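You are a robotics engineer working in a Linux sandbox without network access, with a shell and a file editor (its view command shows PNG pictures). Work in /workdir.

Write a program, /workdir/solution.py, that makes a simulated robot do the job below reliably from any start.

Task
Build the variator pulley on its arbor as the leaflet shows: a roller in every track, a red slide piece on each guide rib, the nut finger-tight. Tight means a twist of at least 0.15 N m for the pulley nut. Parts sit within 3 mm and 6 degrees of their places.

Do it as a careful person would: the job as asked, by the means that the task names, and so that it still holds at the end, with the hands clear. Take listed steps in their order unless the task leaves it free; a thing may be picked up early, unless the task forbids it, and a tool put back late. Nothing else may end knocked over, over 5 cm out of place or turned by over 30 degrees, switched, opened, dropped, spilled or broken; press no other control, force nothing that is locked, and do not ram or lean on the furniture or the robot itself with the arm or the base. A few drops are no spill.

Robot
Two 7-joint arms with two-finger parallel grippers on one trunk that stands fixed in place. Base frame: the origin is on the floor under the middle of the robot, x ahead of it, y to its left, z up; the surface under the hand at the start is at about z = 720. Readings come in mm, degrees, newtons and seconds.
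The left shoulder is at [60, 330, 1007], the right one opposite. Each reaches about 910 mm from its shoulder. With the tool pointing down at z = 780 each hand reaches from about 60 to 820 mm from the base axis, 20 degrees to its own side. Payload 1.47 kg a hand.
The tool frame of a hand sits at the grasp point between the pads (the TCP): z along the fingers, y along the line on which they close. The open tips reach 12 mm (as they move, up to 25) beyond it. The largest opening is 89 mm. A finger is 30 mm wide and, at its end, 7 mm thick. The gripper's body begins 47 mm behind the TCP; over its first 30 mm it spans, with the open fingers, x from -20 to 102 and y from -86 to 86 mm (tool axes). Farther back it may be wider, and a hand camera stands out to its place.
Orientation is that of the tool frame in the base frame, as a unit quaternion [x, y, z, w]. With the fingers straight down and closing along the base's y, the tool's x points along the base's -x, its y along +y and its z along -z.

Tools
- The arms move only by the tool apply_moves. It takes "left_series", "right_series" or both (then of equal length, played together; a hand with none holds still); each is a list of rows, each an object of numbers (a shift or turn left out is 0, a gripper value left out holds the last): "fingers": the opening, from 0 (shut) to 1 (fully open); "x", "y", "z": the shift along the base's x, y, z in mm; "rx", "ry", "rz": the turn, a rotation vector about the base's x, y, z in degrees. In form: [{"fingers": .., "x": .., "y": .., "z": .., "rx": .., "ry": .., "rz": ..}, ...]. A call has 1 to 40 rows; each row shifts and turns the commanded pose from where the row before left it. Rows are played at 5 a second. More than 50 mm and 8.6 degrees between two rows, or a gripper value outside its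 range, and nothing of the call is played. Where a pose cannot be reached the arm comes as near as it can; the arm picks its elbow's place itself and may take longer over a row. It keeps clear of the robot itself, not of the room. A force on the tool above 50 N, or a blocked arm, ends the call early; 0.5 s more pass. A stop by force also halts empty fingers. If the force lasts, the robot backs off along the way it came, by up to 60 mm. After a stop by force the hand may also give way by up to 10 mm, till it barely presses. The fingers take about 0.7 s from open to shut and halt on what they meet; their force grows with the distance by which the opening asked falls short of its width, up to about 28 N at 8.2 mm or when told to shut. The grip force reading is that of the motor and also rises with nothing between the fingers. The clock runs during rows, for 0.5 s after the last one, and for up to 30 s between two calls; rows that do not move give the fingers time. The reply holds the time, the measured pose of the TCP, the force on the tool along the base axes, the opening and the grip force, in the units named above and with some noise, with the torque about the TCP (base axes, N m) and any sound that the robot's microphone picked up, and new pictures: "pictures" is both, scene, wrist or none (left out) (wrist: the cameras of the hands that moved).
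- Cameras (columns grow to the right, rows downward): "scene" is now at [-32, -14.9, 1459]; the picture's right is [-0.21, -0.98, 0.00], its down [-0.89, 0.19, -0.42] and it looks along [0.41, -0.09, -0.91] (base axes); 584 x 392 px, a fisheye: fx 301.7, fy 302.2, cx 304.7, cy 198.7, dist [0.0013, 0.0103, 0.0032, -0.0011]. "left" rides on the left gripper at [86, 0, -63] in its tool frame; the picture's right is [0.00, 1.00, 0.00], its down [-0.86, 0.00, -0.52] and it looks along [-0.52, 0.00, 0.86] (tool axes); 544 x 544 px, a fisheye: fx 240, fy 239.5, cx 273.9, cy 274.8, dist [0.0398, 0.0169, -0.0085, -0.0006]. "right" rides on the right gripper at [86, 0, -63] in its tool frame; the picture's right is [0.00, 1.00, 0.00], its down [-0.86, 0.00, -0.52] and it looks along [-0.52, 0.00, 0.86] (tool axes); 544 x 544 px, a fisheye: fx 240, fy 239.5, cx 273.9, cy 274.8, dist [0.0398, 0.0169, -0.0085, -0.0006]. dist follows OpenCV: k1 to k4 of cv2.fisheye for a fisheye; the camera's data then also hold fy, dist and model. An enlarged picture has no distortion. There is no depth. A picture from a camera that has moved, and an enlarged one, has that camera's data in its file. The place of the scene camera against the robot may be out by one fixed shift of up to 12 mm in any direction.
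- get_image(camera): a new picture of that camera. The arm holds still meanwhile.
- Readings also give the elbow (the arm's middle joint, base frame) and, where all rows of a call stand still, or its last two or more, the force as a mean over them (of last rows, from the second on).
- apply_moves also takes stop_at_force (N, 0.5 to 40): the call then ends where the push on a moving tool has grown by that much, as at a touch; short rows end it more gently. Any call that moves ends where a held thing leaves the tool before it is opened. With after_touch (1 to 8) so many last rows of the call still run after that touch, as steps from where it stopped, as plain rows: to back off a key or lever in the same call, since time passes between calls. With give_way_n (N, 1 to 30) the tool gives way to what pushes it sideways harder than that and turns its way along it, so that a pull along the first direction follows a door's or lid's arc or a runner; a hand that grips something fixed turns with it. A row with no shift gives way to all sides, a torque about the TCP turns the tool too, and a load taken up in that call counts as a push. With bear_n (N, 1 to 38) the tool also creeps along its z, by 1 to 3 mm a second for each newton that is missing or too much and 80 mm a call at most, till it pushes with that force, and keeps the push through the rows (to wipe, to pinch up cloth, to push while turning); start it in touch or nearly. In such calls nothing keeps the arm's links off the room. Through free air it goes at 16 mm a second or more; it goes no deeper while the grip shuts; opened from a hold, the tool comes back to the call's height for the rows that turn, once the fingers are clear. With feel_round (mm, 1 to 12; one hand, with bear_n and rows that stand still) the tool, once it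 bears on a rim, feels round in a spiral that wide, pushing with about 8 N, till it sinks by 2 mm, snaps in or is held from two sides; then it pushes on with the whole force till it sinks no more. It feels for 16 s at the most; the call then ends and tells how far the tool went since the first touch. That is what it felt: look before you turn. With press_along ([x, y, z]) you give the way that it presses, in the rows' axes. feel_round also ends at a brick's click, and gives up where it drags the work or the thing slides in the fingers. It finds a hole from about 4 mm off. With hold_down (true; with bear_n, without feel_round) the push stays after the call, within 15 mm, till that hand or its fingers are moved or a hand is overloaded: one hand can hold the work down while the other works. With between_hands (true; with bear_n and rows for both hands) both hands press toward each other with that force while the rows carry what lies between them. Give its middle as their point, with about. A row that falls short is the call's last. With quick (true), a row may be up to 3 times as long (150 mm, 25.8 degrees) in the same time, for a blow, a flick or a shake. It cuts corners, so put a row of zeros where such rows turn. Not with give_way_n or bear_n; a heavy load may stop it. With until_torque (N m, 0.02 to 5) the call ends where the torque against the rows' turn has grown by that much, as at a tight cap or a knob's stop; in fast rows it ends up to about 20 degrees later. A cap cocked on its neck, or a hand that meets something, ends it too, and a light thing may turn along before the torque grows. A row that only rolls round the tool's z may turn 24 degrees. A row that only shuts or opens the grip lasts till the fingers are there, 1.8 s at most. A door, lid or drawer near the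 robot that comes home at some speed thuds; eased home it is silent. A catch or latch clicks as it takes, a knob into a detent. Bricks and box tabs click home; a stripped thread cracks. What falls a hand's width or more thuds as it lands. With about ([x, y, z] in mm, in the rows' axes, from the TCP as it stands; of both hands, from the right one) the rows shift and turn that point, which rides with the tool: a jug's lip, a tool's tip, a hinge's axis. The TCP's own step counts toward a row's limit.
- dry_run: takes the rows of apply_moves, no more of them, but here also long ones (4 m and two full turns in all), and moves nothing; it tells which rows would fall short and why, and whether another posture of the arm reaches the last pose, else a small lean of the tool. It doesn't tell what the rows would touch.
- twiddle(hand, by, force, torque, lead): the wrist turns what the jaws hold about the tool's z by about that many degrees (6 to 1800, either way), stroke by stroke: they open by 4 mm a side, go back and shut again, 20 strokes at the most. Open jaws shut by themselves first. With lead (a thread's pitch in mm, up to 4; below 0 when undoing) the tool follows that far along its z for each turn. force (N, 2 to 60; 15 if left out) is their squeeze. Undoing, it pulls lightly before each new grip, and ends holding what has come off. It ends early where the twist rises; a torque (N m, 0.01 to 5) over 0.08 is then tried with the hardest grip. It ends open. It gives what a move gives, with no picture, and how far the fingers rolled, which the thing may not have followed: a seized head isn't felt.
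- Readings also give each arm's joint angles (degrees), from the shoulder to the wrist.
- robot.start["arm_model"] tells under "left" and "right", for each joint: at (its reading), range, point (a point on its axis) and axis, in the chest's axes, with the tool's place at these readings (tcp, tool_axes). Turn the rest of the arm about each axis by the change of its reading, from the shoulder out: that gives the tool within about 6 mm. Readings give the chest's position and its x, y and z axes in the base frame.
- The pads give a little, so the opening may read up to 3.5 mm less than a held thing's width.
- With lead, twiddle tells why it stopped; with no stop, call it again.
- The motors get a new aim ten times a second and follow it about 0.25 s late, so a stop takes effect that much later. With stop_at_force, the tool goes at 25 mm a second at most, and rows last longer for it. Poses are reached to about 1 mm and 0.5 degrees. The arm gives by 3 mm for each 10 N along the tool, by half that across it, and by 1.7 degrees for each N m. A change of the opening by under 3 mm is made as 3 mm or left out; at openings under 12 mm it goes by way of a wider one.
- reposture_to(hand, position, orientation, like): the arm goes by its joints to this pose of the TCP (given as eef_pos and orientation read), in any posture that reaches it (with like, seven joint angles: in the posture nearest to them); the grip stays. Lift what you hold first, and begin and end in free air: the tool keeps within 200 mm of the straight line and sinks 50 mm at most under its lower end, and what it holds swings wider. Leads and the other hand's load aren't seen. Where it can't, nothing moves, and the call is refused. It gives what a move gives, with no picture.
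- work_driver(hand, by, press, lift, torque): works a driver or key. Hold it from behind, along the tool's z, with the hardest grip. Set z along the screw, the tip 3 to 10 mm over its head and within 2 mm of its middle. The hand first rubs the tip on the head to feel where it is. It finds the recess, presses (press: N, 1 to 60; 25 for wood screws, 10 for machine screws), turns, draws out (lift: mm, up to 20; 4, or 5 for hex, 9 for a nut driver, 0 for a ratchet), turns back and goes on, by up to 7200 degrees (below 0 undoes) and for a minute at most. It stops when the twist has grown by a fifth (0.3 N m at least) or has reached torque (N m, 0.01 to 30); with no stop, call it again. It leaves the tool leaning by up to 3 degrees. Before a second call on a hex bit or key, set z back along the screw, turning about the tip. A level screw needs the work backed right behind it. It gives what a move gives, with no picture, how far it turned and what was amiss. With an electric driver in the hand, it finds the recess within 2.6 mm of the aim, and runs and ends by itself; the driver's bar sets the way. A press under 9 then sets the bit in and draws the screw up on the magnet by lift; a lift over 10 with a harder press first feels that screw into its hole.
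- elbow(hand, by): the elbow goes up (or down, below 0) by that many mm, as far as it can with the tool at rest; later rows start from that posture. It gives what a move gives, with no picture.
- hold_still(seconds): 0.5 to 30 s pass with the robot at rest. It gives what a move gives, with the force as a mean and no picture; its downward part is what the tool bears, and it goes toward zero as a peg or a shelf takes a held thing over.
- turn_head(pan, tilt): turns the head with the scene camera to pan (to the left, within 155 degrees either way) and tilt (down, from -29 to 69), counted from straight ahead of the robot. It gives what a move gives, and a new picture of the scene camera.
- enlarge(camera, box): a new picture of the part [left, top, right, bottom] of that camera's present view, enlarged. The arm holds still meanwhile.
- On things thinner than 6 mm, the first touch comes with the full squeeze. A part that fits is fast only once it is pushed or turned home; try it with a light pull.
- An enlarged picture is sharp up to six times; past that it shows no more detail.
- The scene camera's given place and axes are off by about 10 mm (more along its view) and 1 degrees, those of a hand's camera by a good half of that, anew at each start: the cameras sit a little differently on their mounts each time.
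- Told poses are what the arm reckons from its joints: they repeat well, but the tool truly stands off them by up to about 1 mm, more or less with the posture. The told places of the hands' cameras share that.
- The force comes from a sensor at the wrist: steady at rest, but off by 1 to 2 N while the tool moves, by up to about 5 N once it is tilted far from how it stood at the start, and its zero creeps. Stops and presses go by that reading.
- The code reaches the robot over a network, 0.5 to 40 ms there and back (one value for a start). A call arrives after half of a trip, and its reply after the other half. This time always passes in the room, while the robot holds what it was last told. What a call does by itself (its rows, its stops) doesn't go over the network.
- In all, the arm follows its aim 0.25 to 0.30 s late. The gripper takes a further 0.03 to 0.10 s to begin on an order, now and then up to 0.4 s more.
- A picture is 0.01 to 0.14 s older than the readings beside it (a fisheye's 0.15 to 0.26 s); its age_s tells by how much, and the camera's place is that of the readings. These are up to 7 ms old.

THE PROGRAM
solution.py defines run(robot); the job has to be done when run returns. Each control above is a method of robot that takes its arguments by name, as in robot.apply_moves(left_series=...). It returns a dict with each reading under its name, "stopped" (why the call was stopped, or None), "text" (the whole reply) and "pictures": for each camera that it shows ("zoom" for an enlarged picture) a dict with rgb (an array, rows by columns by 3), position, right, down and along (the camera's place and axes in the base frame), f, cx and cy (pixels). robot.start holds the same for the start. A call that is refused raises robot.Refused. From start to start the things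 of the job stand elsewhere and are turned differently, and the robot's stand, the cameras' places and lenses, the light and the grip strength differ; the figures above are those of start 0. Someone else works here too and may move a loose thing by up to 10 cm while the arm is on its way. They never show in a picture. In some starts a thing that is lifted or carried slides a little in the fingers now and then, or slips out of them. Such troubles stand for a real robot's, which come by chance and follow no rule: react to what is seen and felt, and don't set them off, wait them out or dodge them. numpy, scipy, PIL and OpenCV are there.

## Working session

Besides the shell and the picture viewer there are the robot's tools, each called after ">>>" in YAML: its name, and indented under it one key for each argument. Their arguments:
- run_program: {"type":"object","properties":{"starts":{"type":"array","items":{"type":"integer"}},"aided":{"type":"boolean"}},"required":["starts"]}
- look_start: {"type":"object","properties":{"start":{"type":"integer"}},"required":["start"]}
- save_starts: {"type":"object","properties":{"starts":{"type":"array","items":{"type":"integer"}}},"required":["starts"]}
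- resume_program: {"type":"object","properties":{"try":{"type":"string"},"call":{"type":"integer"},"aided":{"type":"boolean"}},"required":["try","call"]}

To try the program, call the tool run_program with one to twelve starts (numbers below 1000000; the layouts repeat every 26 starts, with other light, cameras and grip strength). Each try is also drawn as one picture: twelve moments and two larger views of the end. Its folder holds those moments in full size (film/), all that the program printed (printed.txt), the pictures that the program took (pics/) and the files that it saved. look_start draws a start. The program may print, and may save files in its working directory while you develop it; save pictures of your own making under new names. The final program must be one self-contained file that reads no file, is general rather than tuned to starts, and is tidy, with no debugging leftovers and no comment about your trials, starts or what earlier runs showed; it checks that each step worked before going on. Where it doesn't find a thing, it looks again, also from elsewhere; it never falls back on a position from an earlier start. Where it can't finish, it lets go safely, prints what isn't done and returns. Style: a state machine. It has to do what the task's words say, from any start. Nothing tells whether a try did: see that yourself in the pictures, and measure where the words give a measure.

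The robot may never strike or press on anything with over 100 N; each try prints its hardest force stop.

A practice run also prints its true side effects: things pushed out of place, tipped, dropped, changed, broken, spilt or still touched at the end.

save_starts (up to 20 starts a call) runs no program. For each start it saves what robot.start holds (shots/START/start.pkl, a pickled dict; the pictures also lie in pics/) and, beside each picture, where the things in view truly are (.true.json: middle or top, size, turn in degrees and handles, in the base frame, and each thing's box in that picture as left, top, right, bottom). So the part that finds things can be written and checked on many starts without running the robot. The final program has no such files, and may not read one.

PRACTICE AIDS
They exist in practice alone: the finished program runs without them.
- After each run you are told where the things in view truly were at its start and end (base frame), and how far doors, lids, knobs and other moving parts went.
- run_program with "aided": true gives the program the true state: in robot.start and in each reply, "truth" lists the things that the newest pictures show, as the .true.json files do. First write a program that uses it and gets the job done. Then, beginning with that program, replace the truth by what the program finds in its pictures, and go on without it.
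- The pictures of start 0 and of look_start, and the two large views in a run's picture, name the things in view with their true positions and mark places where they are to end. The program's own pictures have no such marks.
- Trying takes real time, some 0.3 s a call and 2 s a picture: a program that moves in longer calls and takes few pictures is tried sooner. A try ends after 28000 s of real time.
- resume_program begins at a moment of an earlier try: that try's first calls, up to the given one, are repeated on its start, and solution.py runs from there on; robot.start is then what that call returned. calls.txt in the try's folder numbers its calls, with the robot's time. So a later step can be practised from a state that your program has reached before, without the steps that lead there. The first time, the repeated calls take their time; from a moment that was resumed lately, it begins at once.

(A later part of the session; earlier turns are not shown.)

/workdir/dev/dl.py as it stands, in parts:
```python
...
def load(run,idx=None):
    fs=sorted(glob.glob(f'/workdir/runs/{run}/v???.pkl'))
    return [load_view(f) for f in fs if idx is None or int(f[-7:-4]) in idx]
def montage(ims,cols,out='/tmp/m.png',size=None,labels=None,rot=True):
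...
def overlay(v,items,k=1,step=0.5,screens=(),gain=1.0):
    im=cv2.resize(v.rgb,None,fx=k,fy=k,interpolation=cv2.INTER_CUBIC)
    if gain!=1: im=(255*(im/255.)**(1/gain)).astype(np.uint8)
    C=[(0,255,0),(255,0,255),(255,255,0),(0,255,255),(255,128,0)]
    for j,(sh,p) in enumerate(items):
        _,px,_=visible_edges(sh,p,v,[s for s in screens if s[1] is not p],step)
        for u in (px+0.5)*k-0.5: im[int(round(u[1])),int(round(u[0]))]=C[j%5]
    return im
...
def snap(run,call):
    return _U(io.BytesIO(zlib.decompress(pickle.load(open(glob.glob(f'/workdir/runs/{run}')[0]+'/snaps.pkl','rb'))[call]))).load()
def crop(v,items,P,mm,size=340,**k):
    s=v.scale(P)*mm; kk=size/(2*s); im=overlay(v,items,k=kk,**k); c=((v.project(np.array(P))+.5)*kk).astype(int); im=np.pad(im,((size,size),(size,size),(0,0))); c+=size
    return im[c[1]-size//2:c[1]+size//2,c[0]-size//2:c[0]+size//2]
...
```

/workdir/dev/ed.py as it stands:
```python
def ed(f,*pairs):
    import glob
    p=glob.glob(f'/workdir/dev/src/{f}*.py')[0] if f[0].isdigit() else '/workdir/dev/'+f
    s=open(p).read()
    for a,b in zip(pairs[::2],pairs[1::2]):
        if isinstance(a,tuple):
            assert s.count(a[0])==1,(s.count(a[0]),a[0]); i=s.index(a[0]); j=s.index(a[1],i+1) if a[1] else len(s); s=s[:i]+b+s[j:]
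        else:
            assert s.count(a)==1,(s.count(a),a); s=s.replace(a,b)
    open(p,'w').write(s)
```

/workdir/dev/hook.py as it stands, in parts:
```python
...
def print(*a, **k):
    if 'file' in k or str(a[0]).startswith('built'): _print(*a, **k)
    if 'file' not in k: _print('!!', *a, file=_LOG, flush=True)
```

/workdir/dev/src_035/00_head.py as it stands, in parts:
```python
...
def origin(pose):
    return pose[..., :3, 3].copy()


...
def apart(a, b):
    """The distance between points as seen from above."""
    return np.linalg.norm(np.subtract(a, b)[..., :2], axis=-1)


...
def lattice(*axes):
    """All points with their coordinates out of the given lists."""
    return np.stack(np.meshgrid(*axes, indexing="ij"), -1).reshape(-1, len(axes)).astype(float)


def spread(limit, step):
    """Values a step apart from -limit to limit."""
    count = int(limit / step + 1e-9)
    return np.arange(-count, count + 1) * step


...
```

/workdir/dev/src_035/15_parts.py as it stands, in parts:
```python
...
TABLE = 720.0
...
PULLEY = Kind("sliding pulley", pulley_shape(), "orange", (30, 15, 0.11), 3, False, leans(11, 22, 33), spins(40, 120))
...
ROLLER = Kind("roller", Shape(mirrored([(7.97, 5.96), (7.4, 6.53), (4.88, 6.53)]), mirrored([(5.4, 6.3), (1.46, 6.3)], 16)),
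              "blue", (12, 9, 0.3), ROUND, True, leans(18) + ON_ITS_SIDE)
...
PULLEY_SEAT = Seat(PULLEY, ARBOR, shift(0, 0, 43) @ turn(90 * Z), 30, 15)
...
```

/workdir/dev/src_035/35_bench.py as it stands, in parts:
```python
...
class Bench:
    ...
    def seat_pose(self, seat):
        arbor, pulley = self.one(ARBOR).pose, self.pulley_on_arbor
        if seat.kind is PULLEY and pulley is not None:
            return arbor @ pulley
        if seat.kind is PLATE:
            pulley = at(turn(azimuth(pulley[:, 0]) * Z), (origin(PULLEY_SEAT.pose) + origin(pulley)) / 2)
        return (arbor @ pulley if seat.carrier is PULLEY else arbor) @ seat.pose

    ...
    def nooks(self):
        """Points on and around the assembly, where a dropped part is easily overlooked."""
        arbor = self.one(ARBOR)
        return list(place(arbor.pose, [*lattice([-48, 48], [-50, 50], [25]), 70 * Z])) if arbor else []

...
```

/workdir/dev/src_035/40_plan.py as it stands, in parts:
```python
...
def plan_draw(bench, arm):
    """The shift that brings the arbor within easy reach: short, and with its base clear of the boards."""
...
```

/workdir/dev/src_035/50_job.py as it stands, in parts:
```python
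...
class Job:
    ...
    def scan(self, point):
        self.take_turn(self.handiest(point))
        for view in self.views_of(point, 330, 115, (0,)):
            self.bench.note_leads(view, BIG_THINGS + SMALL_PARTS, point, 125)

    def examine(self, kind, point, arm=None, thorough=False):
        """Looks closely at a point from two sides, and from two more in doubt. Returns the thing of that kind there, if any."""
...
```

```bash
cd /workdir; dev/mv 035_start206 300 304 | cut -c1-170; dev/mv 035_start206 400 410 | cut -c1-170; dev/py <<'E'
ims=[]
for call,n in ((332,83),(373,85),(377,87)):
    j=snap('035_start206',call); v=load('035_start206',[n])[0]; b=j.bench
    P=v.tool@j.carry.in_hand; print(ps(j.carry.in_hand), v.opening)
    ims.append(crop(v,[(ROLLER.shape,P)],origin(P),22,size=440)); 
    ims.append(cv2.resize(overlay(v,[(PULLEY.shape,b.seat_pose(PULLEY_SEAT))],step=1),(440,440)))
montage(ims[::2]+ims[1::2],3)
E
```

```text
302 616.8 left {rows=2,sum=[2.2,1.8,-51.1,-1.3,2.2,-0.3],f=[]} -> [602.0,189.9,828.9] [0.3,-0.3,-0.8] [0.04,0.04,0.02] 12.7 27.4
303 617.5 left {rows=1,sum=[-0.1,-0.0,-8.0,0.0,-0.0,-0.0],f=[]} -> [601.9,189.7,821.2] [0.5,0.1,-0.7] [-0.02,0.06,0.02] 12.7 27.9
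304 619.1 left {saf=3,rows=5,sum=[-0.0,0.0,-8.1,0.0,0.0,-0.0],f=[]} -> [601.6,190.3,813.0] [-0.1,0.1,-0.4] [0.0,-0.03,0.02] 12.7 27.4
400 729.1 left {rows=1,sum=[-0.4,-0.1,-3.9,0.1,0.1,-3.0],f=[]} -> [629.7,183.3,819.2] [0.4,0.4,-0.5] [-0.05,0.06,0.04] 13.3 28.0
401 730.6 left {saf=3,rows=4,sum=[0.1,0.1,-7.6,-0.1,-0.1,0.0],f=[]} -> [630.7,182.9,814.6] [0.3,0.6,0.4] [-0.01,0.1,0.05] 13.3 27.6 stopped in row 4 (left hand)=the force
402 731.6 left {rows=2,sum=[0.0,0.0,8.0,0.0,0.0,0.0],f=[]} -> [630.0,183.7,822.0] [1.0,0.1,-0.7] [-0.01,0.13,0.06] 13.3 27.7
403 732.3 left {rows=1,sum=[1.3,-0.3,-3.8,0.1,0.1,1.5],f=[]} -> [631.9,183.6,819.4] [0.6,-0.1,-0.9] [0.04,0.07,0.05] 13.3 28.0
404 733.8 left {saf=3,rows=4,sum=[-0.2,-0.1,-7.6,0.1,-0.1,-0.0],f=[]} -> [632.1,183.0,814.8] [0.1,0.4,1.0] [0.03,0.04,0.04] 13.3 27.9 stopped in row 4 (left hand)=the for
405 734.7 left {rows=1,sum=[-0.1,-0.0,8.0,0.0,0.0,0.0],f=[]} -> [632.1,182.4,822.4] [1.1,-0.4,-0.7] [0.08,0.13,0.03] 13.3 28.5
406 735.4 left {rows=1,sum=[-2.6,0.8,-3.9,-0.0,0.0,0.0],f=[]} -> [627.9,184.0,818.7] [0.5,0.2,-0.8] [-0.02,0.06,0.03] 13.3 28.4
407 736.8 left {saf=3,rows=4,sum=[0.3,-0.0,-7.5,-0.1,-0.0,0.0],f=[]} -> [629.2,183.8,810.6] [0.5,0.0,0.0] [0.0,0.04,0.06] 13.3 28.0
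408 737.7 left {rows=1,sum=[0.0,0.0,0.0,0.0,0.0,0.0],f=[18.0]} -> [629.2,183.8,810.5] [0.4,0.2,-0.3] [-0.02,0.05,0.04] 17.9 0.1
409 738.9 left {rows=3,sum=[-0.9,-0.5,25.0,0.0,0.0,0.0],f=[]} -> [628.1,183.0,835.3] [0.9,0.1,-0.8] [0.0,0.11,0.04] 17.9 0.1
410 739.6 left {rows=1,sum=[0.9,0.6,44.0,-0.0,-0.0,0.0],f=[]} -> [628.6,184.7,878.7] [0.6,-0.1,-1.1] [0.04,0.09,0.04] 17.9 0.1
[-0.7 -0.0 27.7] tilt 91.1 yaw 174.3 13.3
[-0.3 0.0 27.2] tilt 91.2 yaw 175.7 13.3
[0.1 -0.1 27.1] tilt 92.7 yaw 173.7 13.3
```

View /tmp/m.png

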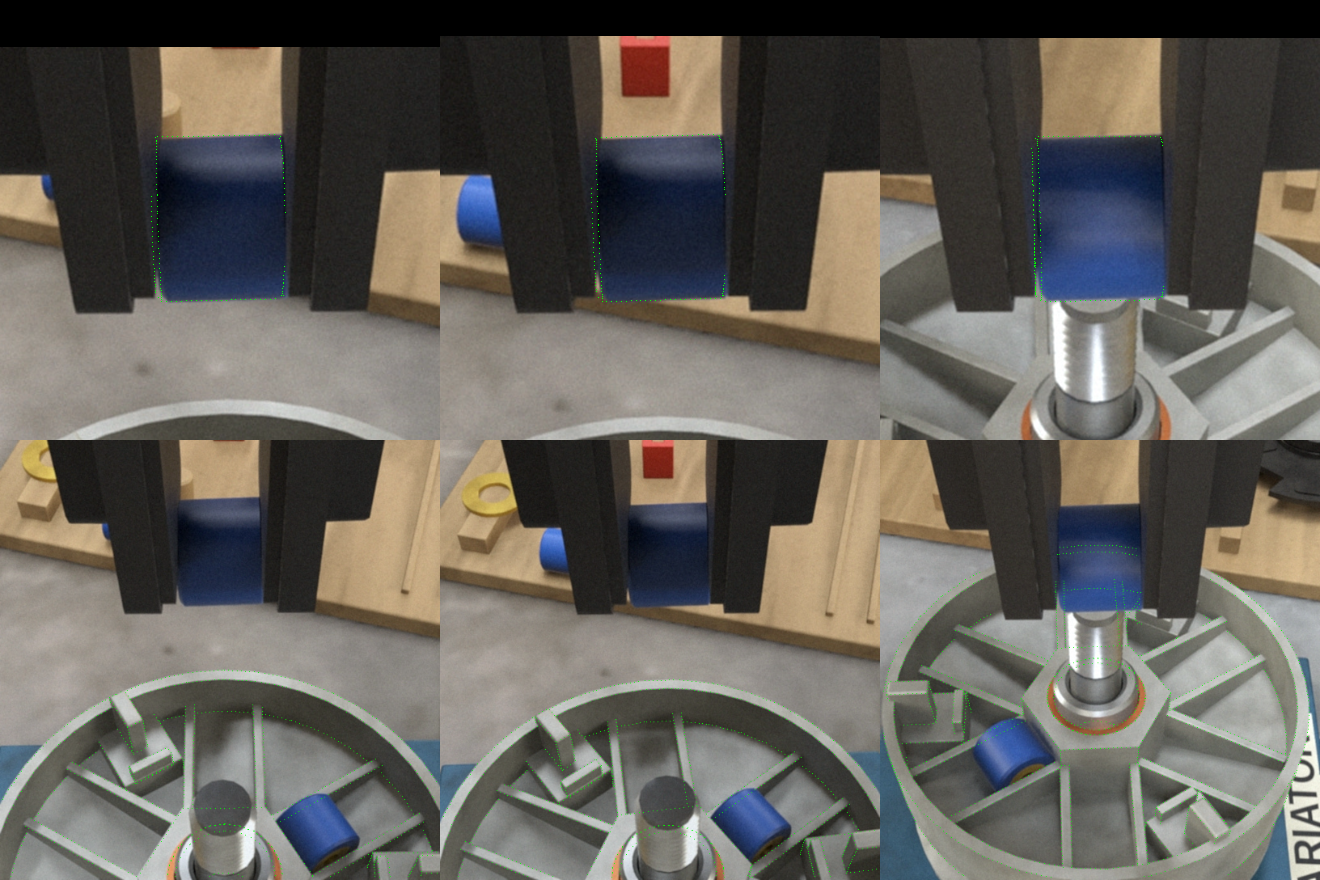

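```bash
cd /workdir; grep -oh "sound[^|]\{0,60\}" runs/035*/moves.txt | sort | uniq -c | sort -rn | head -5; grep -c -i "crack" runs/035*/moves.txt runs/035*/calls.txt | grep -v ":0"; cd dev; python3 - <<'E'
from ed import ed
ed('50',('''        bench, nooks = self.bench, self.bench.nooks()''','''        for _ in range(80)'''),'''        bench, here = self.bench, origin(self.arm.pose)
        places = [(tile, False) for tile in lattice([340, 500, 660, 820], spread(640, 160), [TABLE + 8])]
        places += [(nook, True) for nook in bench.nooks() if not kind.level]
        places.sort(key=lambda entry: -apart(entry[0], here))
''',('''            elif nooks and not kind.level:''','''            else:
                break'''),'''            elif places:
                point, nook = places.pop()
                thing = self.examine(kind, point, thorough=True) if nook else self.scan(point)
''','''        way = plan_draw(self.bench, arm)
''','''        way = plan_draw(self.bench, arm)
        way /= math.ceil(np.linalg.norm(way) / 60)
''','''"""Slides the arbor by its shaft to where a hand can stand upright over it."""''','''"""Slides the arbor by its shaft, a short way at a time, to where a hand can stand upright over it."""''')
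E
cd ..; dev/mk -e 'FUMBLE.update({s:1 for s,p in {0:.2,1:.3,2:.3,4:.6,7:.6,10:.6,13:.7,14:.7}.items() if _DICE.random()<p}); STOP=lambda j: j.troubles>7 or j.steps>260'
```

```text
(no output)
```

>>> run_program:
  starts: [212,213,214,215,216,217,218,219,220,221,222,223]
  aided: true

```text
start 212: the program ran to its end; ended at 2702 s after 1051 calls; force stops 0; side effects: none; picture: runs/036_start212/film.png
truly, at the start (base frame, mm): pulley arbor middle [646.0, 136.0, 769.0], turned -93.0 degrees; pulley washer middle [727.0, -47.0, 737.0], turned -96.0 degrees; pulley washer middle [721.0, -102.0, 737.0], turned -96.0 degrees; steel sleeve middle [469.0, -90.0, 730.0], turned 83.0 degrees; sliding pulley middle [547.0, 368.0, 751.0], turned -41.0 degrees; roller weight middle [529.0, -55.0, 737.0], turned -38.0 degrees; roller weight middle [475.0, -166.0, 728.0], turned -17.0 degrees; roller weight middle [588.0, 49.0, 728.0], turned 46.0 degrees; roller weight middle [622.0, -101.0, 736.0], turned -10.0 degrees; roller weight middle [751.0, -153.0, 728.0], turned 98.0 degrees; roller weight middle [666.0, -77.0, 736.0], turned 22.0 degrees; slide piece middle [608.0, -191.0, 728.0], turned 40.0 degrees; slide piece middle [663.0, -106.0, 736.0], turned -175.0 degrees; slide piece middle [691.0, 12.0, 726.0], turned 10.0 degrees; ramp plate middle [680.0, 327.0, 741.0], turned -121.0 degrees; pulley nut middle [726.0, -197.0, 733.0], turned -136.0 degrees
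truly, at the end (base frame, mm): pulley arbor middle [646.0, 136.0, 769.0], turned -93.0 degrees; pulley washer middle [645.0, 137.0, 762.0], turned -127.0 degrees; pulley washer middle [721.0, -102.0, 737.0], turned -96.0 degrees; steel sleeve middle [469.0, -90.0, 730.0], turned 83.0 degrees; sliding pulley middle [547.0, 368.0, 751.0], turned -41.0 degrees; roller weight middle [529.0, -55.0, 737.0], turned -38.0 degrees; roller weight middle [475.0, -166.0, 728.0], turned -17.0 degrees; roller weight middle [588.0, 49.0, 728.0], turned 46.0 degrees; roller weight middle [622.0, -101.0, 736.0], turned -10.0 degrees; roller weight middle [751.0, -153.0, 728.0], turned 98.0 degrees; roller weight middle [666.0, -77.0, 736.0], turned 22.0 degrees; slide piece middle [608.0, -191.0, 728.0], turned 40.0 degrees; slide piece middle [663.0, -106.0, 736.0], turned -175.0 degrees; slide piece middle [691.0, 12.0, 726.0], turned 10.0 degrees; ramp plate middle [680.0, 327.0, 741.0], turned -121.0 degrees; pulley nut middle [726.0, -197.0, 733.0], turned -136.0 degrees
built 1

start 213: the program ran to its end; ended at 1776 s after 965 calls; force stops 0; side effects: none; picture: runs/036_start213/film.png
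truly, at the start (base frame, mm): pulley arbor middle [684.0, -135.0, 769.0], turned -153.0 degrees; pulley washer middle [760.0, -316.0, 737.0], turned -102.0 degrees; pulley washer middle [748.0, -369.0, 737.0], turned -102.0 degrees; steel sleeve middle [489.0, -379.0, 730.0], turned -103.0 degrees; sliding pulley middle [616.0, 135.0, 739.0], turned -118.0 degrees; roller weight middle [800.0, -307.0, 728.0], turned -35.0 degrees; roller weight middle [568.0, -221.0, 728.0], turned -116.0 degrees; roller weight middle [590.0, -444.0, 728.0], turned 170.0 degrees; roller weight middle [545.0, -432.0, 726.0], turned 99.0 degrees; roller weight middle [742.0, -430.0, 736.0], turned -3.0 degrees; roller weight middle [671.0, -405.0, 736.0], turned 122.0 degrees; slide piece middle [689.0, -344.0, 736.0], turned -137.0 degrees; slide piece middle [536.0, -353.0, 737.0], turned -58.0 degrees; slide piece middle [790.0, -350.0, 728.0], turned -158.0 degrees; ramp plate middle [808.0, 65.0, 741.0], turned -107.0 degrees; pulley nut middle [646.0, -448.0, 731.0], turned -81.0 degrees
truly, at the end (base frame, mm): pulley arbor middle [684.0, -135.0, 769.0], turned -153.0 degrees; pulley washer middle [683.0, -135.0, 800.0], turned -6.0 degrees; pulley washer middle [684.0, -135.0, 762.0], turned -133.0 degrees; steel sleeve middle [683.0, -135.0, 778.0], turned -69.0 degrees; sliding pulley middle [683.0, -135.0, 778.0], turned -36.0 degrees; roller weight middle [681.0, -158.0, 779.0], turned -6.0 degrees; roller weight middle [664.0, -121.0, 779.0], turned -126.0 degrees; roller weight middle [685.0, -111.0, 779.0], turned 174.0 degrees; roller weight middle [662.0, -145.0, 779.0], turned -66.0 degrees; roller weight middle [702.0, -149.0, 779.0], turned 54.0 degrees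; roller weight middle [704.0, -126.0, 779.0], turned -66.0 degrees; slide piece middle [643.0, -130.0, 789.0], turned 175.0 degrees; slide piece middle [699.0, -172.0, 789.0], turned -62.0 degrees; slide piece middle [706.0, -103.0, 789.0], turned 54.0 degrees; ramp plate middle [683.0, -135.0, 793.0], turned -157.0 degrees; pulley nut middle [684.0, -135.0, 807.0], turned 46.0 degrees
built 15

start 214: the program ran to its end; ended at 2452 s after 1495 calls; force stops 0; side effects: none; picture: runs/036_start214/film.png
truly, at the start (base frame, mm): pulley arbor middle [698.0, -27.0, 769.0], turned -13.0 degrees; pulley washer middle [771.0, -211.0, 737.0], turned -101.0 degrees; pulley washer middle [760.0, -265.0, 737.0], turned -101.0 degrees; steel sleeve middle [612.0, -244.0, 745.0], turned -127.0 degrees; sliding pulley middle [620.0, 268.0, 740.0], turned -33.0 degrees; roller weight middle [519.0, -268.0, 728.0], turned 7.0 degrees; roller weight middle [607.0, -176.0, 736.0], turned 172.0 degrees; roller weight middle [495.0, -166.0, 728.0], turned 107.0 degrees; roller weight middle [628.0, -134.0, 726.0], turned -169.0 degrees; roller weight middle [679.0, -232.0, 736.0], turned 146.0 degrees; roller weight middle [558.0, -291.0, 737.0], turned 59.0 degrees; slide piece middle [644.0, -263.0, 736.0], turned -86.0 degrees; slide piece middle [775.0, -360.0, 728.0], turned 71.0 degrees; slide piece middle [569.0, -236.0, 738.0], turned 122.0 degrees; ramp plate middle [800.0, 170.0, 741.0], turned -110.0 degrees; pulley nut middle [559.0, -127.0, 731.0], turned -86.0 degrees
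truly, at the end (base frame, mm): pulley arbor middle [668.0, -40.0, 769.0], turned -16.0 degrees; pulley washer middle [866.0, -64.0, 721.0], turned -27.0 degrees; pulley washer middle [668.0, -40.0, 762.0], turned -33.0 degrees; steel sleeve middle [668.0, -39.0, 778.0], turned 128.0 degrees; sliding pulley middle [668.0, -39.0, 778.0], turned -18.0 degrees; roller weight middle [672.0, -62.0, 779.0], turned -168.0 degrees; roller weight middle [645.0, -32.0, 779.0], turned -108.0 degrees; roller weight middle [685.0, -24.0, 779.0], turned 132.0 degrees; roller weight middle [690.0, -47.0, 779.0], turned 72.0 degrees; roller weight middle [650.0, -55.0, 779.0], turned 132.0 degrees; roller weight middle [663.0, -16.0, 779.0], turned -168.0 degrees; slide piece middle [628.0, -48.0, 789.0], turned -169.0 degrees; slide piece middle [695.0, -69.0, 789.0], turned -52.0 degrees; slide piece middle [680.0, -1.0, 789.0], turned 72.0 degrees; ramp plate middle [668.0, -39.0, 793.0], turned -138.0 degrees; pulley nut middle [559.0, -127.0, 731.0], turned -86.0 degrees
built 13

start 215: the program ran to its end; ended at 1254 s after 721 calls; force stops 0; side effects: none; picture: runs/036_start215/film.png
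truly, at the start (base frame, mm): pulley arbor middle [697.0, -95.0, 769.0], turned 141.0 degrees; pulley washer middle [731.0, -309.0, 737.0], turned -103.0 degrees; steel sleeve middle [595.0, -394.0, 730.0], turned 165.0 degrees; sliding pulley middle [645.0, 145.0, 744.0], turned 103.0 degrees; roller weight middle [756.0, -360.0, 728.0], turned -83.0 degrees; roller weight middle [545.0, -242.0, 737.0], turned -78.0 degrees; roller weight middle [498.0, -370.0, 726.0], turned -40.0 degrees; roller weight middle [552.0, -298.0, 736.0], turned 77.0 degrees; roller weight middle [632.0, -294.0, 736.0], turned -93.0 degrees; roller weight middle [690.0, -301.0, 736.0], turned 160.0 degrees; slide piece middle [555.0, -352.0, 737.0], turned 7.0 degrees; slide piece middle [524.0, -281.0, 738.0], turned 72.0 degrees; slide piece middle [709.0, -366.0, 736.0], turned 81.0 degrees; ramp plate middle [818.0, 177.0, 741.0], turned -80.0 degrees; pulley nut middle [662.0, -379.0, 734.0], turned 85.0 degrees; oil filler plug middle [725.0, -654.0, 1005.0], turned -103.0 degrees
truly, at the end (base frame, mm): pulley arbor middle [697.0, -95.0, 769.0], turned 141.0 degrees; pulley washer middle [697.0, -95.0, 801.0], turned 139.0 degrees; steel sleeve middle [696.0, -95.0, 778.0], turned -83.0 degrees; sliding pulley middle [696.0, -95.0, 778.0], turned 142.0 degrees; roller weight middle [678.0, -81.0, 779.0], turned -128.0 degrees; roller weight middle [715.0, -110.0, 779.0], turned 52.0 degrees; roller weight middle [675.0, -104.0, 779.0], turned -68.0 degrees; roller weight middle [699.0, -72.0, 779.0], turned -8.0 degrees; roller weight middle [693.0, -118.0, 779.0], turned -8.0 degrees; roller weight middle [718.0, -86.0, 779.0], turned 113.0 degrees; slide piece middle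 [681.0, -58.0, 789.0], turned 111.0 degrees; slide piece middle [736.0, -100.0, 789.0], turned -8.0 degrees; slide piece middle [672.0, -127.0, 789.0], turned -128.0 degrees; ramp plate middle [696.0, -96.0, 793.0], turned -98.0 degrees; pulley nut middle [697.0, -95.0, 808.0], turned 114.0 degrees; plaster flake middle [569.0, 514.0, 721.0], turned -53.0 degrees
built 15

start 216: the program ran to its end; ended at 4300 s after 1610 calls; force stops 0; side effects: none; picture: runs/036_start216/film.png
truly, at the start (base frame, mm): pulley arbor middle [702.0, 160.0, 769.0], turned -128.0 degrees; pulley washer middle [738.0, 6.0, 737.0], turned -84.0 degrees; pulley washer middle [744.0, -48.0, 737.0], turned -84.0 degrees; steel sleeve middle [521.0, 35.0, 730.0], turned -176.0 degrees; sliding pulley middle [457.0, 324.0, 738.0], turned -165.0 degrees; roller weight middle [595.0, -32.0, 737.0], turned -151.0 degrees; roller weight middle [613.0, -152.0, 736.0], turned -93.0 degrees; roller weight middle [624.0, -166.0, 728.0], turned 150.0 degrees; roller weight middle [554.0, -119.0, 737.0], turned -148.0 degrees; roller weight middle [572.0, 12.0, 736.0], turned -81.0 degrees; roller weight middle [770.0, -111.0, 736.0], turned 100.0 degrees; slide piece middle [515.0, -27.0, 736.0], turned -174.0 degrees; slide piece middle [676.0, -38.0, 736.0], turned 128.0 degrees; slide piece middle [755.0, -163.0, 725.0], turned -12.0 degrees; ramp plate middle [666.0, 356.0, 741.0], turned -84.0 degrees; pulley nut middle [703.0, -138.0, 734.0], turned -54.0 degrees
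truly, at the end (base frame, mm): pulley arbor middle [702.0, 160.0, 769.0], turned -128.0 degrees; pulley washer middle [702.0, 161.0, 800.0], turned -68.0 degrees; steel sleeve middle [702.0, 160.0, 778.0], turned -47.0 degrees; sliding pulley middle [702.0, 161.0, 778.0], turned 138.0 degrees; roller weight middle [720.0, 144.0, 779.0], turned 47.0 degrees; roller weight middle [680.0, 153.0, 779.0], turned 108.0 degrees; roller weight middle [697.0, 138.0, 779.0], turned 168.0 degrees; roller weight middle [708.0, 183.0, 779.0], turned 168.0 degrees; slide piece middle [743.0, 152.0, 789.0], turned -12.0 degrees; slide piece middle [689.0, 200.0, 789.0], turned 108.0 degrees; slide piece middle [675.0, 131.0, 789.0], turned -132.0 degrees; ramp plate middle [702.0, 161.0, 793.0], turned -101.0 degrees; pulley nut middle [740.0, 106.0, 738.0], turned 38.0 degrees; parts bag middle [884.0, 624.0, 814.0], turned -92.0 degrees; parts bag middle [952.0, 570.0, 966.0], turned -62.0 degrees; parts bag middle [880.0, 504.0, 814.0], turned -92.0 degrees
built 14

start 217: the program ran to its end; ended at 1445 s after 794 calls; force stops 0; side effects: none; picture: runs/036_start217/film.png
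truly, at the start (base frame, mm): pulley arbor middle [685.0, 208.0, 769.0], turned -162.0 degrees; pulley washer middle [748.0, 45.0, 737.0], turned -97.0 degrees; pulley washer middle [741.0, -9.0, 737.0], turned -97.0 degrees; steel sleeve middle [750.0, -73.0, 743.0], turned 29.0 degrees; sliding pulley middle [598.0, 438.0, 744.0], turned 121.0 degrees; roller weight middle [599.0, 52.0, 737.0], turned -38.0 degrees; roller weight middle [594.0, -11.0, 737.0], turned -69.0 degrees; roller weight middle [631.0, 58.0, 736.0], turned 21.0 degrees; roller weight middle [504.0, -22.0, 728.0], turned -15.0 degrees; roller weight middle [675.0, 26.0, 736.0], turned 121.0 degrees; roller weight middle [644.0, -30.0, 736.0], turned 86.0 degrees; slide piece middle [514.0, 89.0, 725.0], turned -133.0 degrees; slide piece middle [679.0, 57.0, 736.0], turned 53.0 degrees; slide piece middle [588.0, 100.0, 736.0], turned 78.0 degrees; ramp plate middle [770.0, 418.0, 741.0], turned -96.0 degrees; pulley nut middle [582.0, -92.0, 730.0], turned -28.0 degrees
truly, at the end (base frame, mm): pulley arbor middle [683.0, 208.0, 769.0], turned -162.0 degrees; pulley washer middle [684.0, 209.0, 801.0], turned 109.0 degrees; steel sleeve middle [683.0, 209.0, 778.0], turned 107.0 degrees; sliding pulley middle [683.0, 209.0, 778.0], turned -44.0 degrees; roller weight middle [666.0, 225.0, 779.0], turned -134.0 degrees; roller weight middle [677.0, 186.0, 779.0], turned -14.0 degrees; roller weight middle [689.0, 232.0, 779.0], turned 166.0 degrees; roller weight middle [661.0, 202.0, 779.0], turned -74.0 degrees; roller weight middle [705.0, 216.0, 779.0], turned 106.0 degrees; roller weight middle [700.0, 193.0, 779.0], turned 46.0 degrees; slide piece middle [644.0, 219.0, 789.0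], turned 166.0 degrees; slide piece middle [695.0, 170.0, 789.0], turned -73.0 degrees; slide piece middle [711.0, 238.0, 789.0], turned 46.0 degrees; ramp plate middle [684.0, 209.0, 793.0], turned -163.0 degrees; pulley nut middle [683.0, 208.0, 808.0], turned -71.0 degrees; cover bolt middle [747.0, -459.0, 915.0], turned -76.0 degrees
built 15

start 218: the program ran to its end; ended at 1437 s after 782 calls; force stops 0; side effects: none; picture: runs/036_start218/film.png
truly, at the start (base frame, mm): pulley arbor middle [676.0, 181.0, 769.0], turned 6.0 degrees; pulley washer middle [705.0, 18.0, 737.0], turned -89.0 degrees; pulley washer middle [706.0, -37.0, 737.0], turned -89.0 degrees; steel sleeve middle [562.0, -98.0, 745.0], turned 67.0 degrees; sliding pulley middle [537.0, 464.0, 745.0], turned 145.0 degrees; roller weight middle [535.0, -4.0, 736.0], turned 6.0 degrees; roller weight middle [573.0, -149.0, 726.0], turned 145.0 degrees; roller weight middle [454.0, -69.0, 726.0], turned -71.0 degrees; roller weight middle [745.0, -17.0, 728.0], turned 113.0 degrees; roller weight middle [653.0, -138.0, 728.0], turned 161.0 degrees; roller weight middle [744.0, -117.0, 728.0], turned -164.0 degrees; slide piece middle [573.0, -60.0, 738.0], turned 33.0 degrees; slide piece middle [598.0, 17.0, 736.0], turned 97.0 degrees; slide piece middle [701.0, -75.0, 736.0], turned 134.0 degrees; ramp plate middle [691.0, 379.0, 741.0], turned -107.0 degrees; pulley nut middle [628.0, -34.0, 734.0], turned -164.0 degrees
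truly, at the end (base frame, mm): pulley arbor middle [675.0, 181.0, 769.0], turned 6.0 degrees; pulley washer middle [675.0, 181.0, 762.0], turned 140.0 degrees; pulley washer middle [675.0, 181.0, 800.0], turned -158.0 degrees; steel sleeve middle [676.0, 181.0, 778.0], turned 71.0 degrees; sliding pulley middle [676.0, 181.0, 778.0], turned 129.0 degrees; roller weight middle [685.0, 203.0, 779.0], turned 159.0 degrees; roller weight middle [662.0, 200.0, 779.0], turned 39.0 degrees; roller weight middle [699.0, 184.0, 779.0], turned -81.0 degrees; roller weight middle [653.0, 177.0, 779.0], turned 99.0 degrees; roller weight middle [690.0, 162.0, 779.0], turned -141.0 degrees; slide piece middle [644.0, 156.0, 789.0], turned -141.0 degrees; slide piece middle [714.0, 166.0, 789.0], turned -22.0 degrees; slide piece middle [670.0, 221.0, 789.0], turned 99.0 degrees; ramp plate middle [675.0, 181.0, 793.0], turned -112.0 degrees; pulley nut middle [675.0, 181.0, 807.0], turned -156.0 degrees; pulley board middle [630.0, 397.0, 728.0], turned -107.0 degrees
built 15

start 219: the program ran to its end; ended at 2334 s after 1331 calls; force stops 0; side effects: none; picture: runs/036_start219/film.png
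truly, at the start (base frame, mm): pulley arbor middle [635.0, 166.0, 769.0], turned 68.0 degrees; pulley washer middle [701.0, 13.0, 737.0], turned -91.0 degrees; pulley washer middle [700.0, -42.0, 737.0], turned -91.0 degrees; steel sleeve middle [645.0, -52.0, 743.0], turned -97.0 degrees; sliding pulley middle [596.0, 339.0, 751.0], turned 136.0 degrees; roller weight middle [532.0, 39.0, 736.0], turned -52.0 degrees; roller weight middle [580.0, -117.0, 736.0], turned -132.0 degrees; roller weight middle [697.0, -98.0, 736.0], turned -125.0 degrees; roller weight middle [663.0, 45.0, 736.0], turned -55.0 degrees; roller weight middle [601.0, 13.0, 736.0], turned 144.0 degrees; roller weight middle [450.0, -116.0, 726.0], turned -40.0 degrees; slide piece middle [738.0, -12.0, 728.0], turned -110.0 degrees; slide piece middle [666.0, 0.0, 736.0], turned 3.0 degrees; slide piece middle [631.0, -84.0, 736.0], turned 122.0 degrees; ramp plate middle [709.0, 426.0, 741.0], turned -64.0 degrees; pulley nut middle [512.0, -114.0, 736.0], turned -73.0 degrees
truly, at the end (base frame, mm): pulley arbor middle [635.0, 166.0, 769.0], turned 68.0 degrees; pulley washer middle [635.0, 166.0, 762.0], turned -80.0 degrees; steel sleeve middle [635.0, 166.0, 778.0], turned -146.0 degrees; sliding pulley middle [635.0, 166.0, 778.0], turned -169.0 degrees; roller weight middle [643.0, 188.0, 779.0], turned 161.0 degrees; roller weight middle [627.0, 144.0, 779.0], turned 161.0 degrees; roller weight middle [612.0, 162.0, 779.0], turned -79.0 degrees; roller weight middle [650.0, 148.0, 779.0], turned -139.0 degrees; roller weight middle [658.0, 170.0, 779.0], turned 101.0 degrees; roller weight middle [619.0, 184.0, 779.0], turned -139.0 degrees; slide piece middle [597.0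, 179.0, 789.0], turned 161.0 degrees; slide piece middle [665.0, 192.0, 789.0], turned 41.0 degrees; ramp plate middle [635.0, 166.0, 793.0], turned -170.0 degrees; pulley nut middle [512.0, -113.0, 736.0], turned -73.0 degrees; extension bar middle [619.0, -633.0, 729.0], turned -91.0 degrees; pulley board middle [651.0, 403.0, 728.0], turned -65.0 degrees
built 13

start 220: the program ran to its end; ended at 1744 s after 945 calls; force stops 0; side effects: none; picture: runs/036_start220/film.png
truly, at the start (base frame, mm): pulley arbor middle [726.0, -63.0, 769.0], turned -10.0 degrees; pulley washer middle [748.0, -216.0, 737.0], turned -95.0 degrees; pulley washer middle [743.0, -271.0, 737.0], turned -95.0 degrees; steel sleeve middle [554.0, -183.0, 745.0], turned 168.0 degrees; sliding pulley middle [625.0, 164.0, 744.0], turned 29.0 degrees; roller weight middle [756.0, -320.0, 736.0], turned 158.0 degrees; roller weight middle [633.0, -305.0, 736.0], turned -35.0 degrees; roller weight middle [689.0, -264.0, 736.0], turned -82.0 degrees; roller weight middle [679.0, -165.0, 728.0], turned 6.0 degrees; roller weight middle [552.0, -216.0, 736.0], turned -95.0 degrees; roller weight middle [571.0, -327.0, 736.0], turned 37.0 degrees; slide piece middle [505.0, -269.0, 726.0], turned -61.0 degrees; slide piece middle [638.0, -209.0, 736.0], turned 133.0 degrees; slide piece middle [604.0, -345.0, 736.0], turned 17.0 degrees; ramp plate middle [805.0, 150.0, 741.0], turned -94.0 degrees; pulley nut middle [523.0, -349.0, 731.0], turned 69.0 degrees
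truly, at the end (base frame, mm): pulley arbor middle [686.0, -79.0, 769.0], turned -17.0 degrees; pulley washer middle [686.0, -79.0, 800.0], turned 95.0 degrees; steel sleeve middle [686.0, -79.0, 778.0], turned -80.0 degrees; sliding pulley middle [686.0, -78.0, 778.0], turned 101.0 degrees; roller weight middle [708.0, -86.0, 779.0], turned -109.0 degrees; roller weight middle [664.0, -71.0, 779.0], turned 71.0 degrees; roller weight middle [703.0, -63.0, 779.0], turned -49.0 degrees; roller weight middle [668.0, -94.0, 779.0], turned 131.0 degrees; roller weight middle [681.0, -56.0, 779.0], turned -169.0 degrees; roller weight middle [691.0, -101.0, 779.0], turned -169.0 degrees; slide piece middle [713.0, -109.0, 789.0], turned -49.0 degrees; slide piece middle [646.0, -87.0, 789.0], turned -168.0 degrees; slide piece middle [698.0, -40.0, 789.0], turned 72.0 degrees; ramp plate middle [686.0, -79.0, 793.0], turned -137.0 degrees; pulley nut middle [686.0, -79.0, 807.0], turned 62.0 degrees; plaster flake middle [470.0, 522.0, 721.0], turned -45.0 degrees
built 15

start 221: the program ran to its end; ended at 1520 s after 802 calls; force stops 0; side effects: none; picture: runs/036_start221/film.png
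truly, at the start (base frame, mm): pulley arbor middle [682.0, 347.0, 769.0], turned 88.0 degrees; pulley washer middle [757.0, 184.0, 737.0], turned -79.0 degrees; pulley washer middle [767.0, 130.0, 737.0], turned -79.0 degrees; steel sleeve middle [727.0, 88.0, 743.0], turned -163.0 degrees; sliding pulley middle [461.0, 448.0, 739.0], turned 79.0 degrees; roller weight middle [591.0, 48.0, 738.0], turned 174.0 degrees; roller weight middle [697.0, 135.0, 736.0], turned 64.0 degrees; roller weight middle [718.0, 16.0, 728.0], turned 104.0 degrees; roller weight middle [492.0, 51.0, 728.0], turned 94.0 degrees; roller weight middle [537.0, 203.0, 728.0], turned -175.0 degrees; roller weight middle [520.0, 117.0, 726.0], turned 11.0 degrees; slide piece middle [609.0, 226.0, 726.0], turned 175.0 degrees; slide piece middle [698.0, 43.0, 736.0], turned 5.0 degrees; slide piece middle [644.0, 141.0, 736.0], turned -81.0 degrees; ramp plate middle [656.0, 527.0, 741.0], turned -79.0 degrees; pulley nut middle [777.0, 73.0, 734.0], turned 44.0 degrees
truly, at the end (base frame, mm): pulley arbor middle [682.0, 347.0, 769.0], turned 88.0 degrees; pulley washer middle [681.0, 346.0, 800.0], turned 19.0 degrees; steel sleeve middle [682.0, 347.0, 778.0], turned -77.0 degrees; sliding pulley middle [682.0, 347.0, 778.0], turned 90.0 degrees; roller weight middle [703.0, 336.0, 779.0], turned 60.0 degrees; roller weight middle [682.0, 371.0, 779.0], turned 0.0 degrees; roller weight middle [702.0, 359.0, 779.0], turned 120.0 degrees; roller weight middle [662.0, 335.0, 779.0], turned -60.0 degrees; roller weight middle [662.0, 359.0, 779.0], turned 60.0 degrees; slide piece middle [702.0, 312.0, 789.0], turned -60.0 degrees; slide piece middle [641.0, 347.0, 789.0], turned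 180.0 degrees; slide piece middle [702.0, 382.0, 789.0], turned 60.0 degrees; ramp plate middle [682.0, 347.0, 793.0], turned 89.0 degrees; pulley nut middle [682.0, 347.0, 807.0], turned 108.0 degrees; pulley board middle [593.0, 515.0, 728.0], turned -79.0 degrees
built 15

start 222: the program ran to its end; ended at 1624 s after 919 calls; force stops 0; side effects: none; picture: runs/036_start222/film.png
truly, at the start (base frame, mm): pulley arbor middle [720.0, -56.0, 769.0], turned -71.0 degrees; pulley washer middle [758.0, -214.0, 737.0], turned -96.0 degrees; pulley washer middle [752.0, -269.0, 737.0], turned -96.0 degrees; steel sleeve middle [736.0, -386.0, 730.0], turned 174.0 degrees; sliding pulley middle [632.0, 253.0, 744.0], turned 171.0 degrees; roller weight middle [701.0, -377.0, 728.0], turned 91.0 degrees; roller weight middle [508.0, -274.0, 726.0], turned -38.0 degrees; roller weight middle [779.0, -379.0, 728.0], turned 150.0 degrees; roller weight middle [596.0, -208.0, 737.0], turned 172.0 degrees; roller weight middle [737.0, -329.0, 736.0], turned 143.0 degrees; roller weight middle [511.0, -344.0, 728.0], turned 124.0 degrees; slide piece middle [541.0, -160.0, 736.0], turned -159.0 degrees; slide piece middle [590.0, -260.0, 738.0], turned -151.0 degrees; slide piece middle [772.0, -313.0, 736.0], turned 171.0 degrees; ramp plate middle [757.0, 131.0, 741.0], turned -103.0 degrees; pulley nut middle [611.0, -307.0, 737.0], turned 154.0 degrees
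truly, at the end (base frame, mm): pulley arbor middle [675.0, -55.0, 769.0], turned -68.0 degrees; pulley washer middle [675.0, -55.0, 800.0], turned -49.0 degrees; steel sleeve middle [675.0, -55.0, 778.0], turned 8.0 degrees; sliding pulley middle [675.0, -54.0, 778.0], turned 51.0 degrees; roller weight middle [690.0, -36.0, 779.0], turned 141.0 degrees; roller weight middle [698.0, -58.0, 779.0], turned 81.0 degrees; roller weight middle [660.0, -72.0, 779.0], turned 141.0 degrees; roller weight middle [667.0, -32.0, 779.0], turned 21.0 degrees; roller weight middle [683.0, -77.0, 779.0], turned 21.0 degrees; roller weight middle [652.0, -51.0, 779.0], turned 81.0 degrees; slide piece middle [644.0, -29.0, 789.0], turned 140.0 degrees; slide piece middle [668.0, -95.0, 789.0], turned -100.0 degrees; slide piece middle [713.0, -41.0, 789.0], turned 21.0 degrees; ramp plate middle [675.0, -55.0, 793.0], turned -70.0 degrees; pulley nut middle [675.0, -55.0, 807.0], turned 72.0 degrees; plaster flake middle [505.0, 527.0, 721.0], turned -47.0 degrees
built 15

start 223: the program ran to its end; ended at 2089 s after 1055 calls; force stops 0; side effects: none; picture: runs/036_start223/film.png
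truly, at the start (base frame, mm): pulley arbor middle [620.0, 230.0, 769.0], turned -78.0 degrees; pulley washer middle [690.0, 68.0, 737.0], turned -88.0 degrees; pulley washer middle [691.0, 13.0, 737.0], turned -88.0 degrees; steel sleeve middle [443.0, 10.0, 730.0], turned -85.0 degrees; sliding pulley middle [465.0, 427.0, 748.0], turned -23.0 degrees; roller weight middle [643.0, -10.0, 736.0], turned -23.0 degrees; roller weight middle [683.0, -60.0, 736.0], turned -93.0 degrees; roller weight middle [542.0, 25.0, 737.0], turned 20.0 degrees; roller weight middle [573.0, -47.0, 736.0], turned -50.0 degrees; roller weight middle [465.0, -98.0, 728.0], turned -136.0 degrees; roller weight middle [511.0, 27.0, 737.0], turned 25.0 degrees; slide piece middle [573.0, 32.0, 736.0], turned 45.0 degrees; slide piece middle [700.0, 122.0, 725.0], turned -114.0 degrees; slide piece middle [449.0, 85.0, 725.0], turned -79.0 degrees; ramp plate middle [621.0, 412.0, 741.0], turned -92.0 degrees; pulley nut middle [555.0, 111.0, 726.0], turned -53.0 degrees
truly, at the end (base frame, mm): pulley arbor middle [620.0, 230.0, 769.0], turned -78.0 degrees; pulley washer middle [620.0, 230.0, 762.0], turned -140.0 degrees; pulley washer middle [620.0, 230.0, 800.0], turned 15.0 degrees; steel sleeve middle [620.0, 230.0, 778.0], turned 16.0 degrees; sliding pulley middle [620.0, 230.0, 778.0], turned -79.0 degrees; roller weight middle [602.0, 214.0, 779.0], turned -49.0 degrees; roller weight middle [616.0, 253.0, 779.0], turned 11.0 degrees; roller weight middle [642.0, 223.0, 779.0], turned -109.0 degrees; roller weight middle [597.0, 238.0, 779.0], turned -109.0 degrees; roller weight middle [625.0, 207.0, 779.0], turned 11.0 degrees; roller weight middle [637.0, 245.0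, 779.0], turned 131.0 degrees; slide piece middle [659.0, 238.0, 789.0], turned 11.0 degrees; slide piece middle [593.0, 261.0, 789.0], turned 131.0 degrees; slide piece middle [606.0, 191.0, 789.0], turned -103.0 degrees; ramp plate middle [620.0, 231.0, 793.0], turned 161.0 degrees; pulley nut middle [620.0, 230.0, 807.0], turned -59.0 degrees
built 15
```

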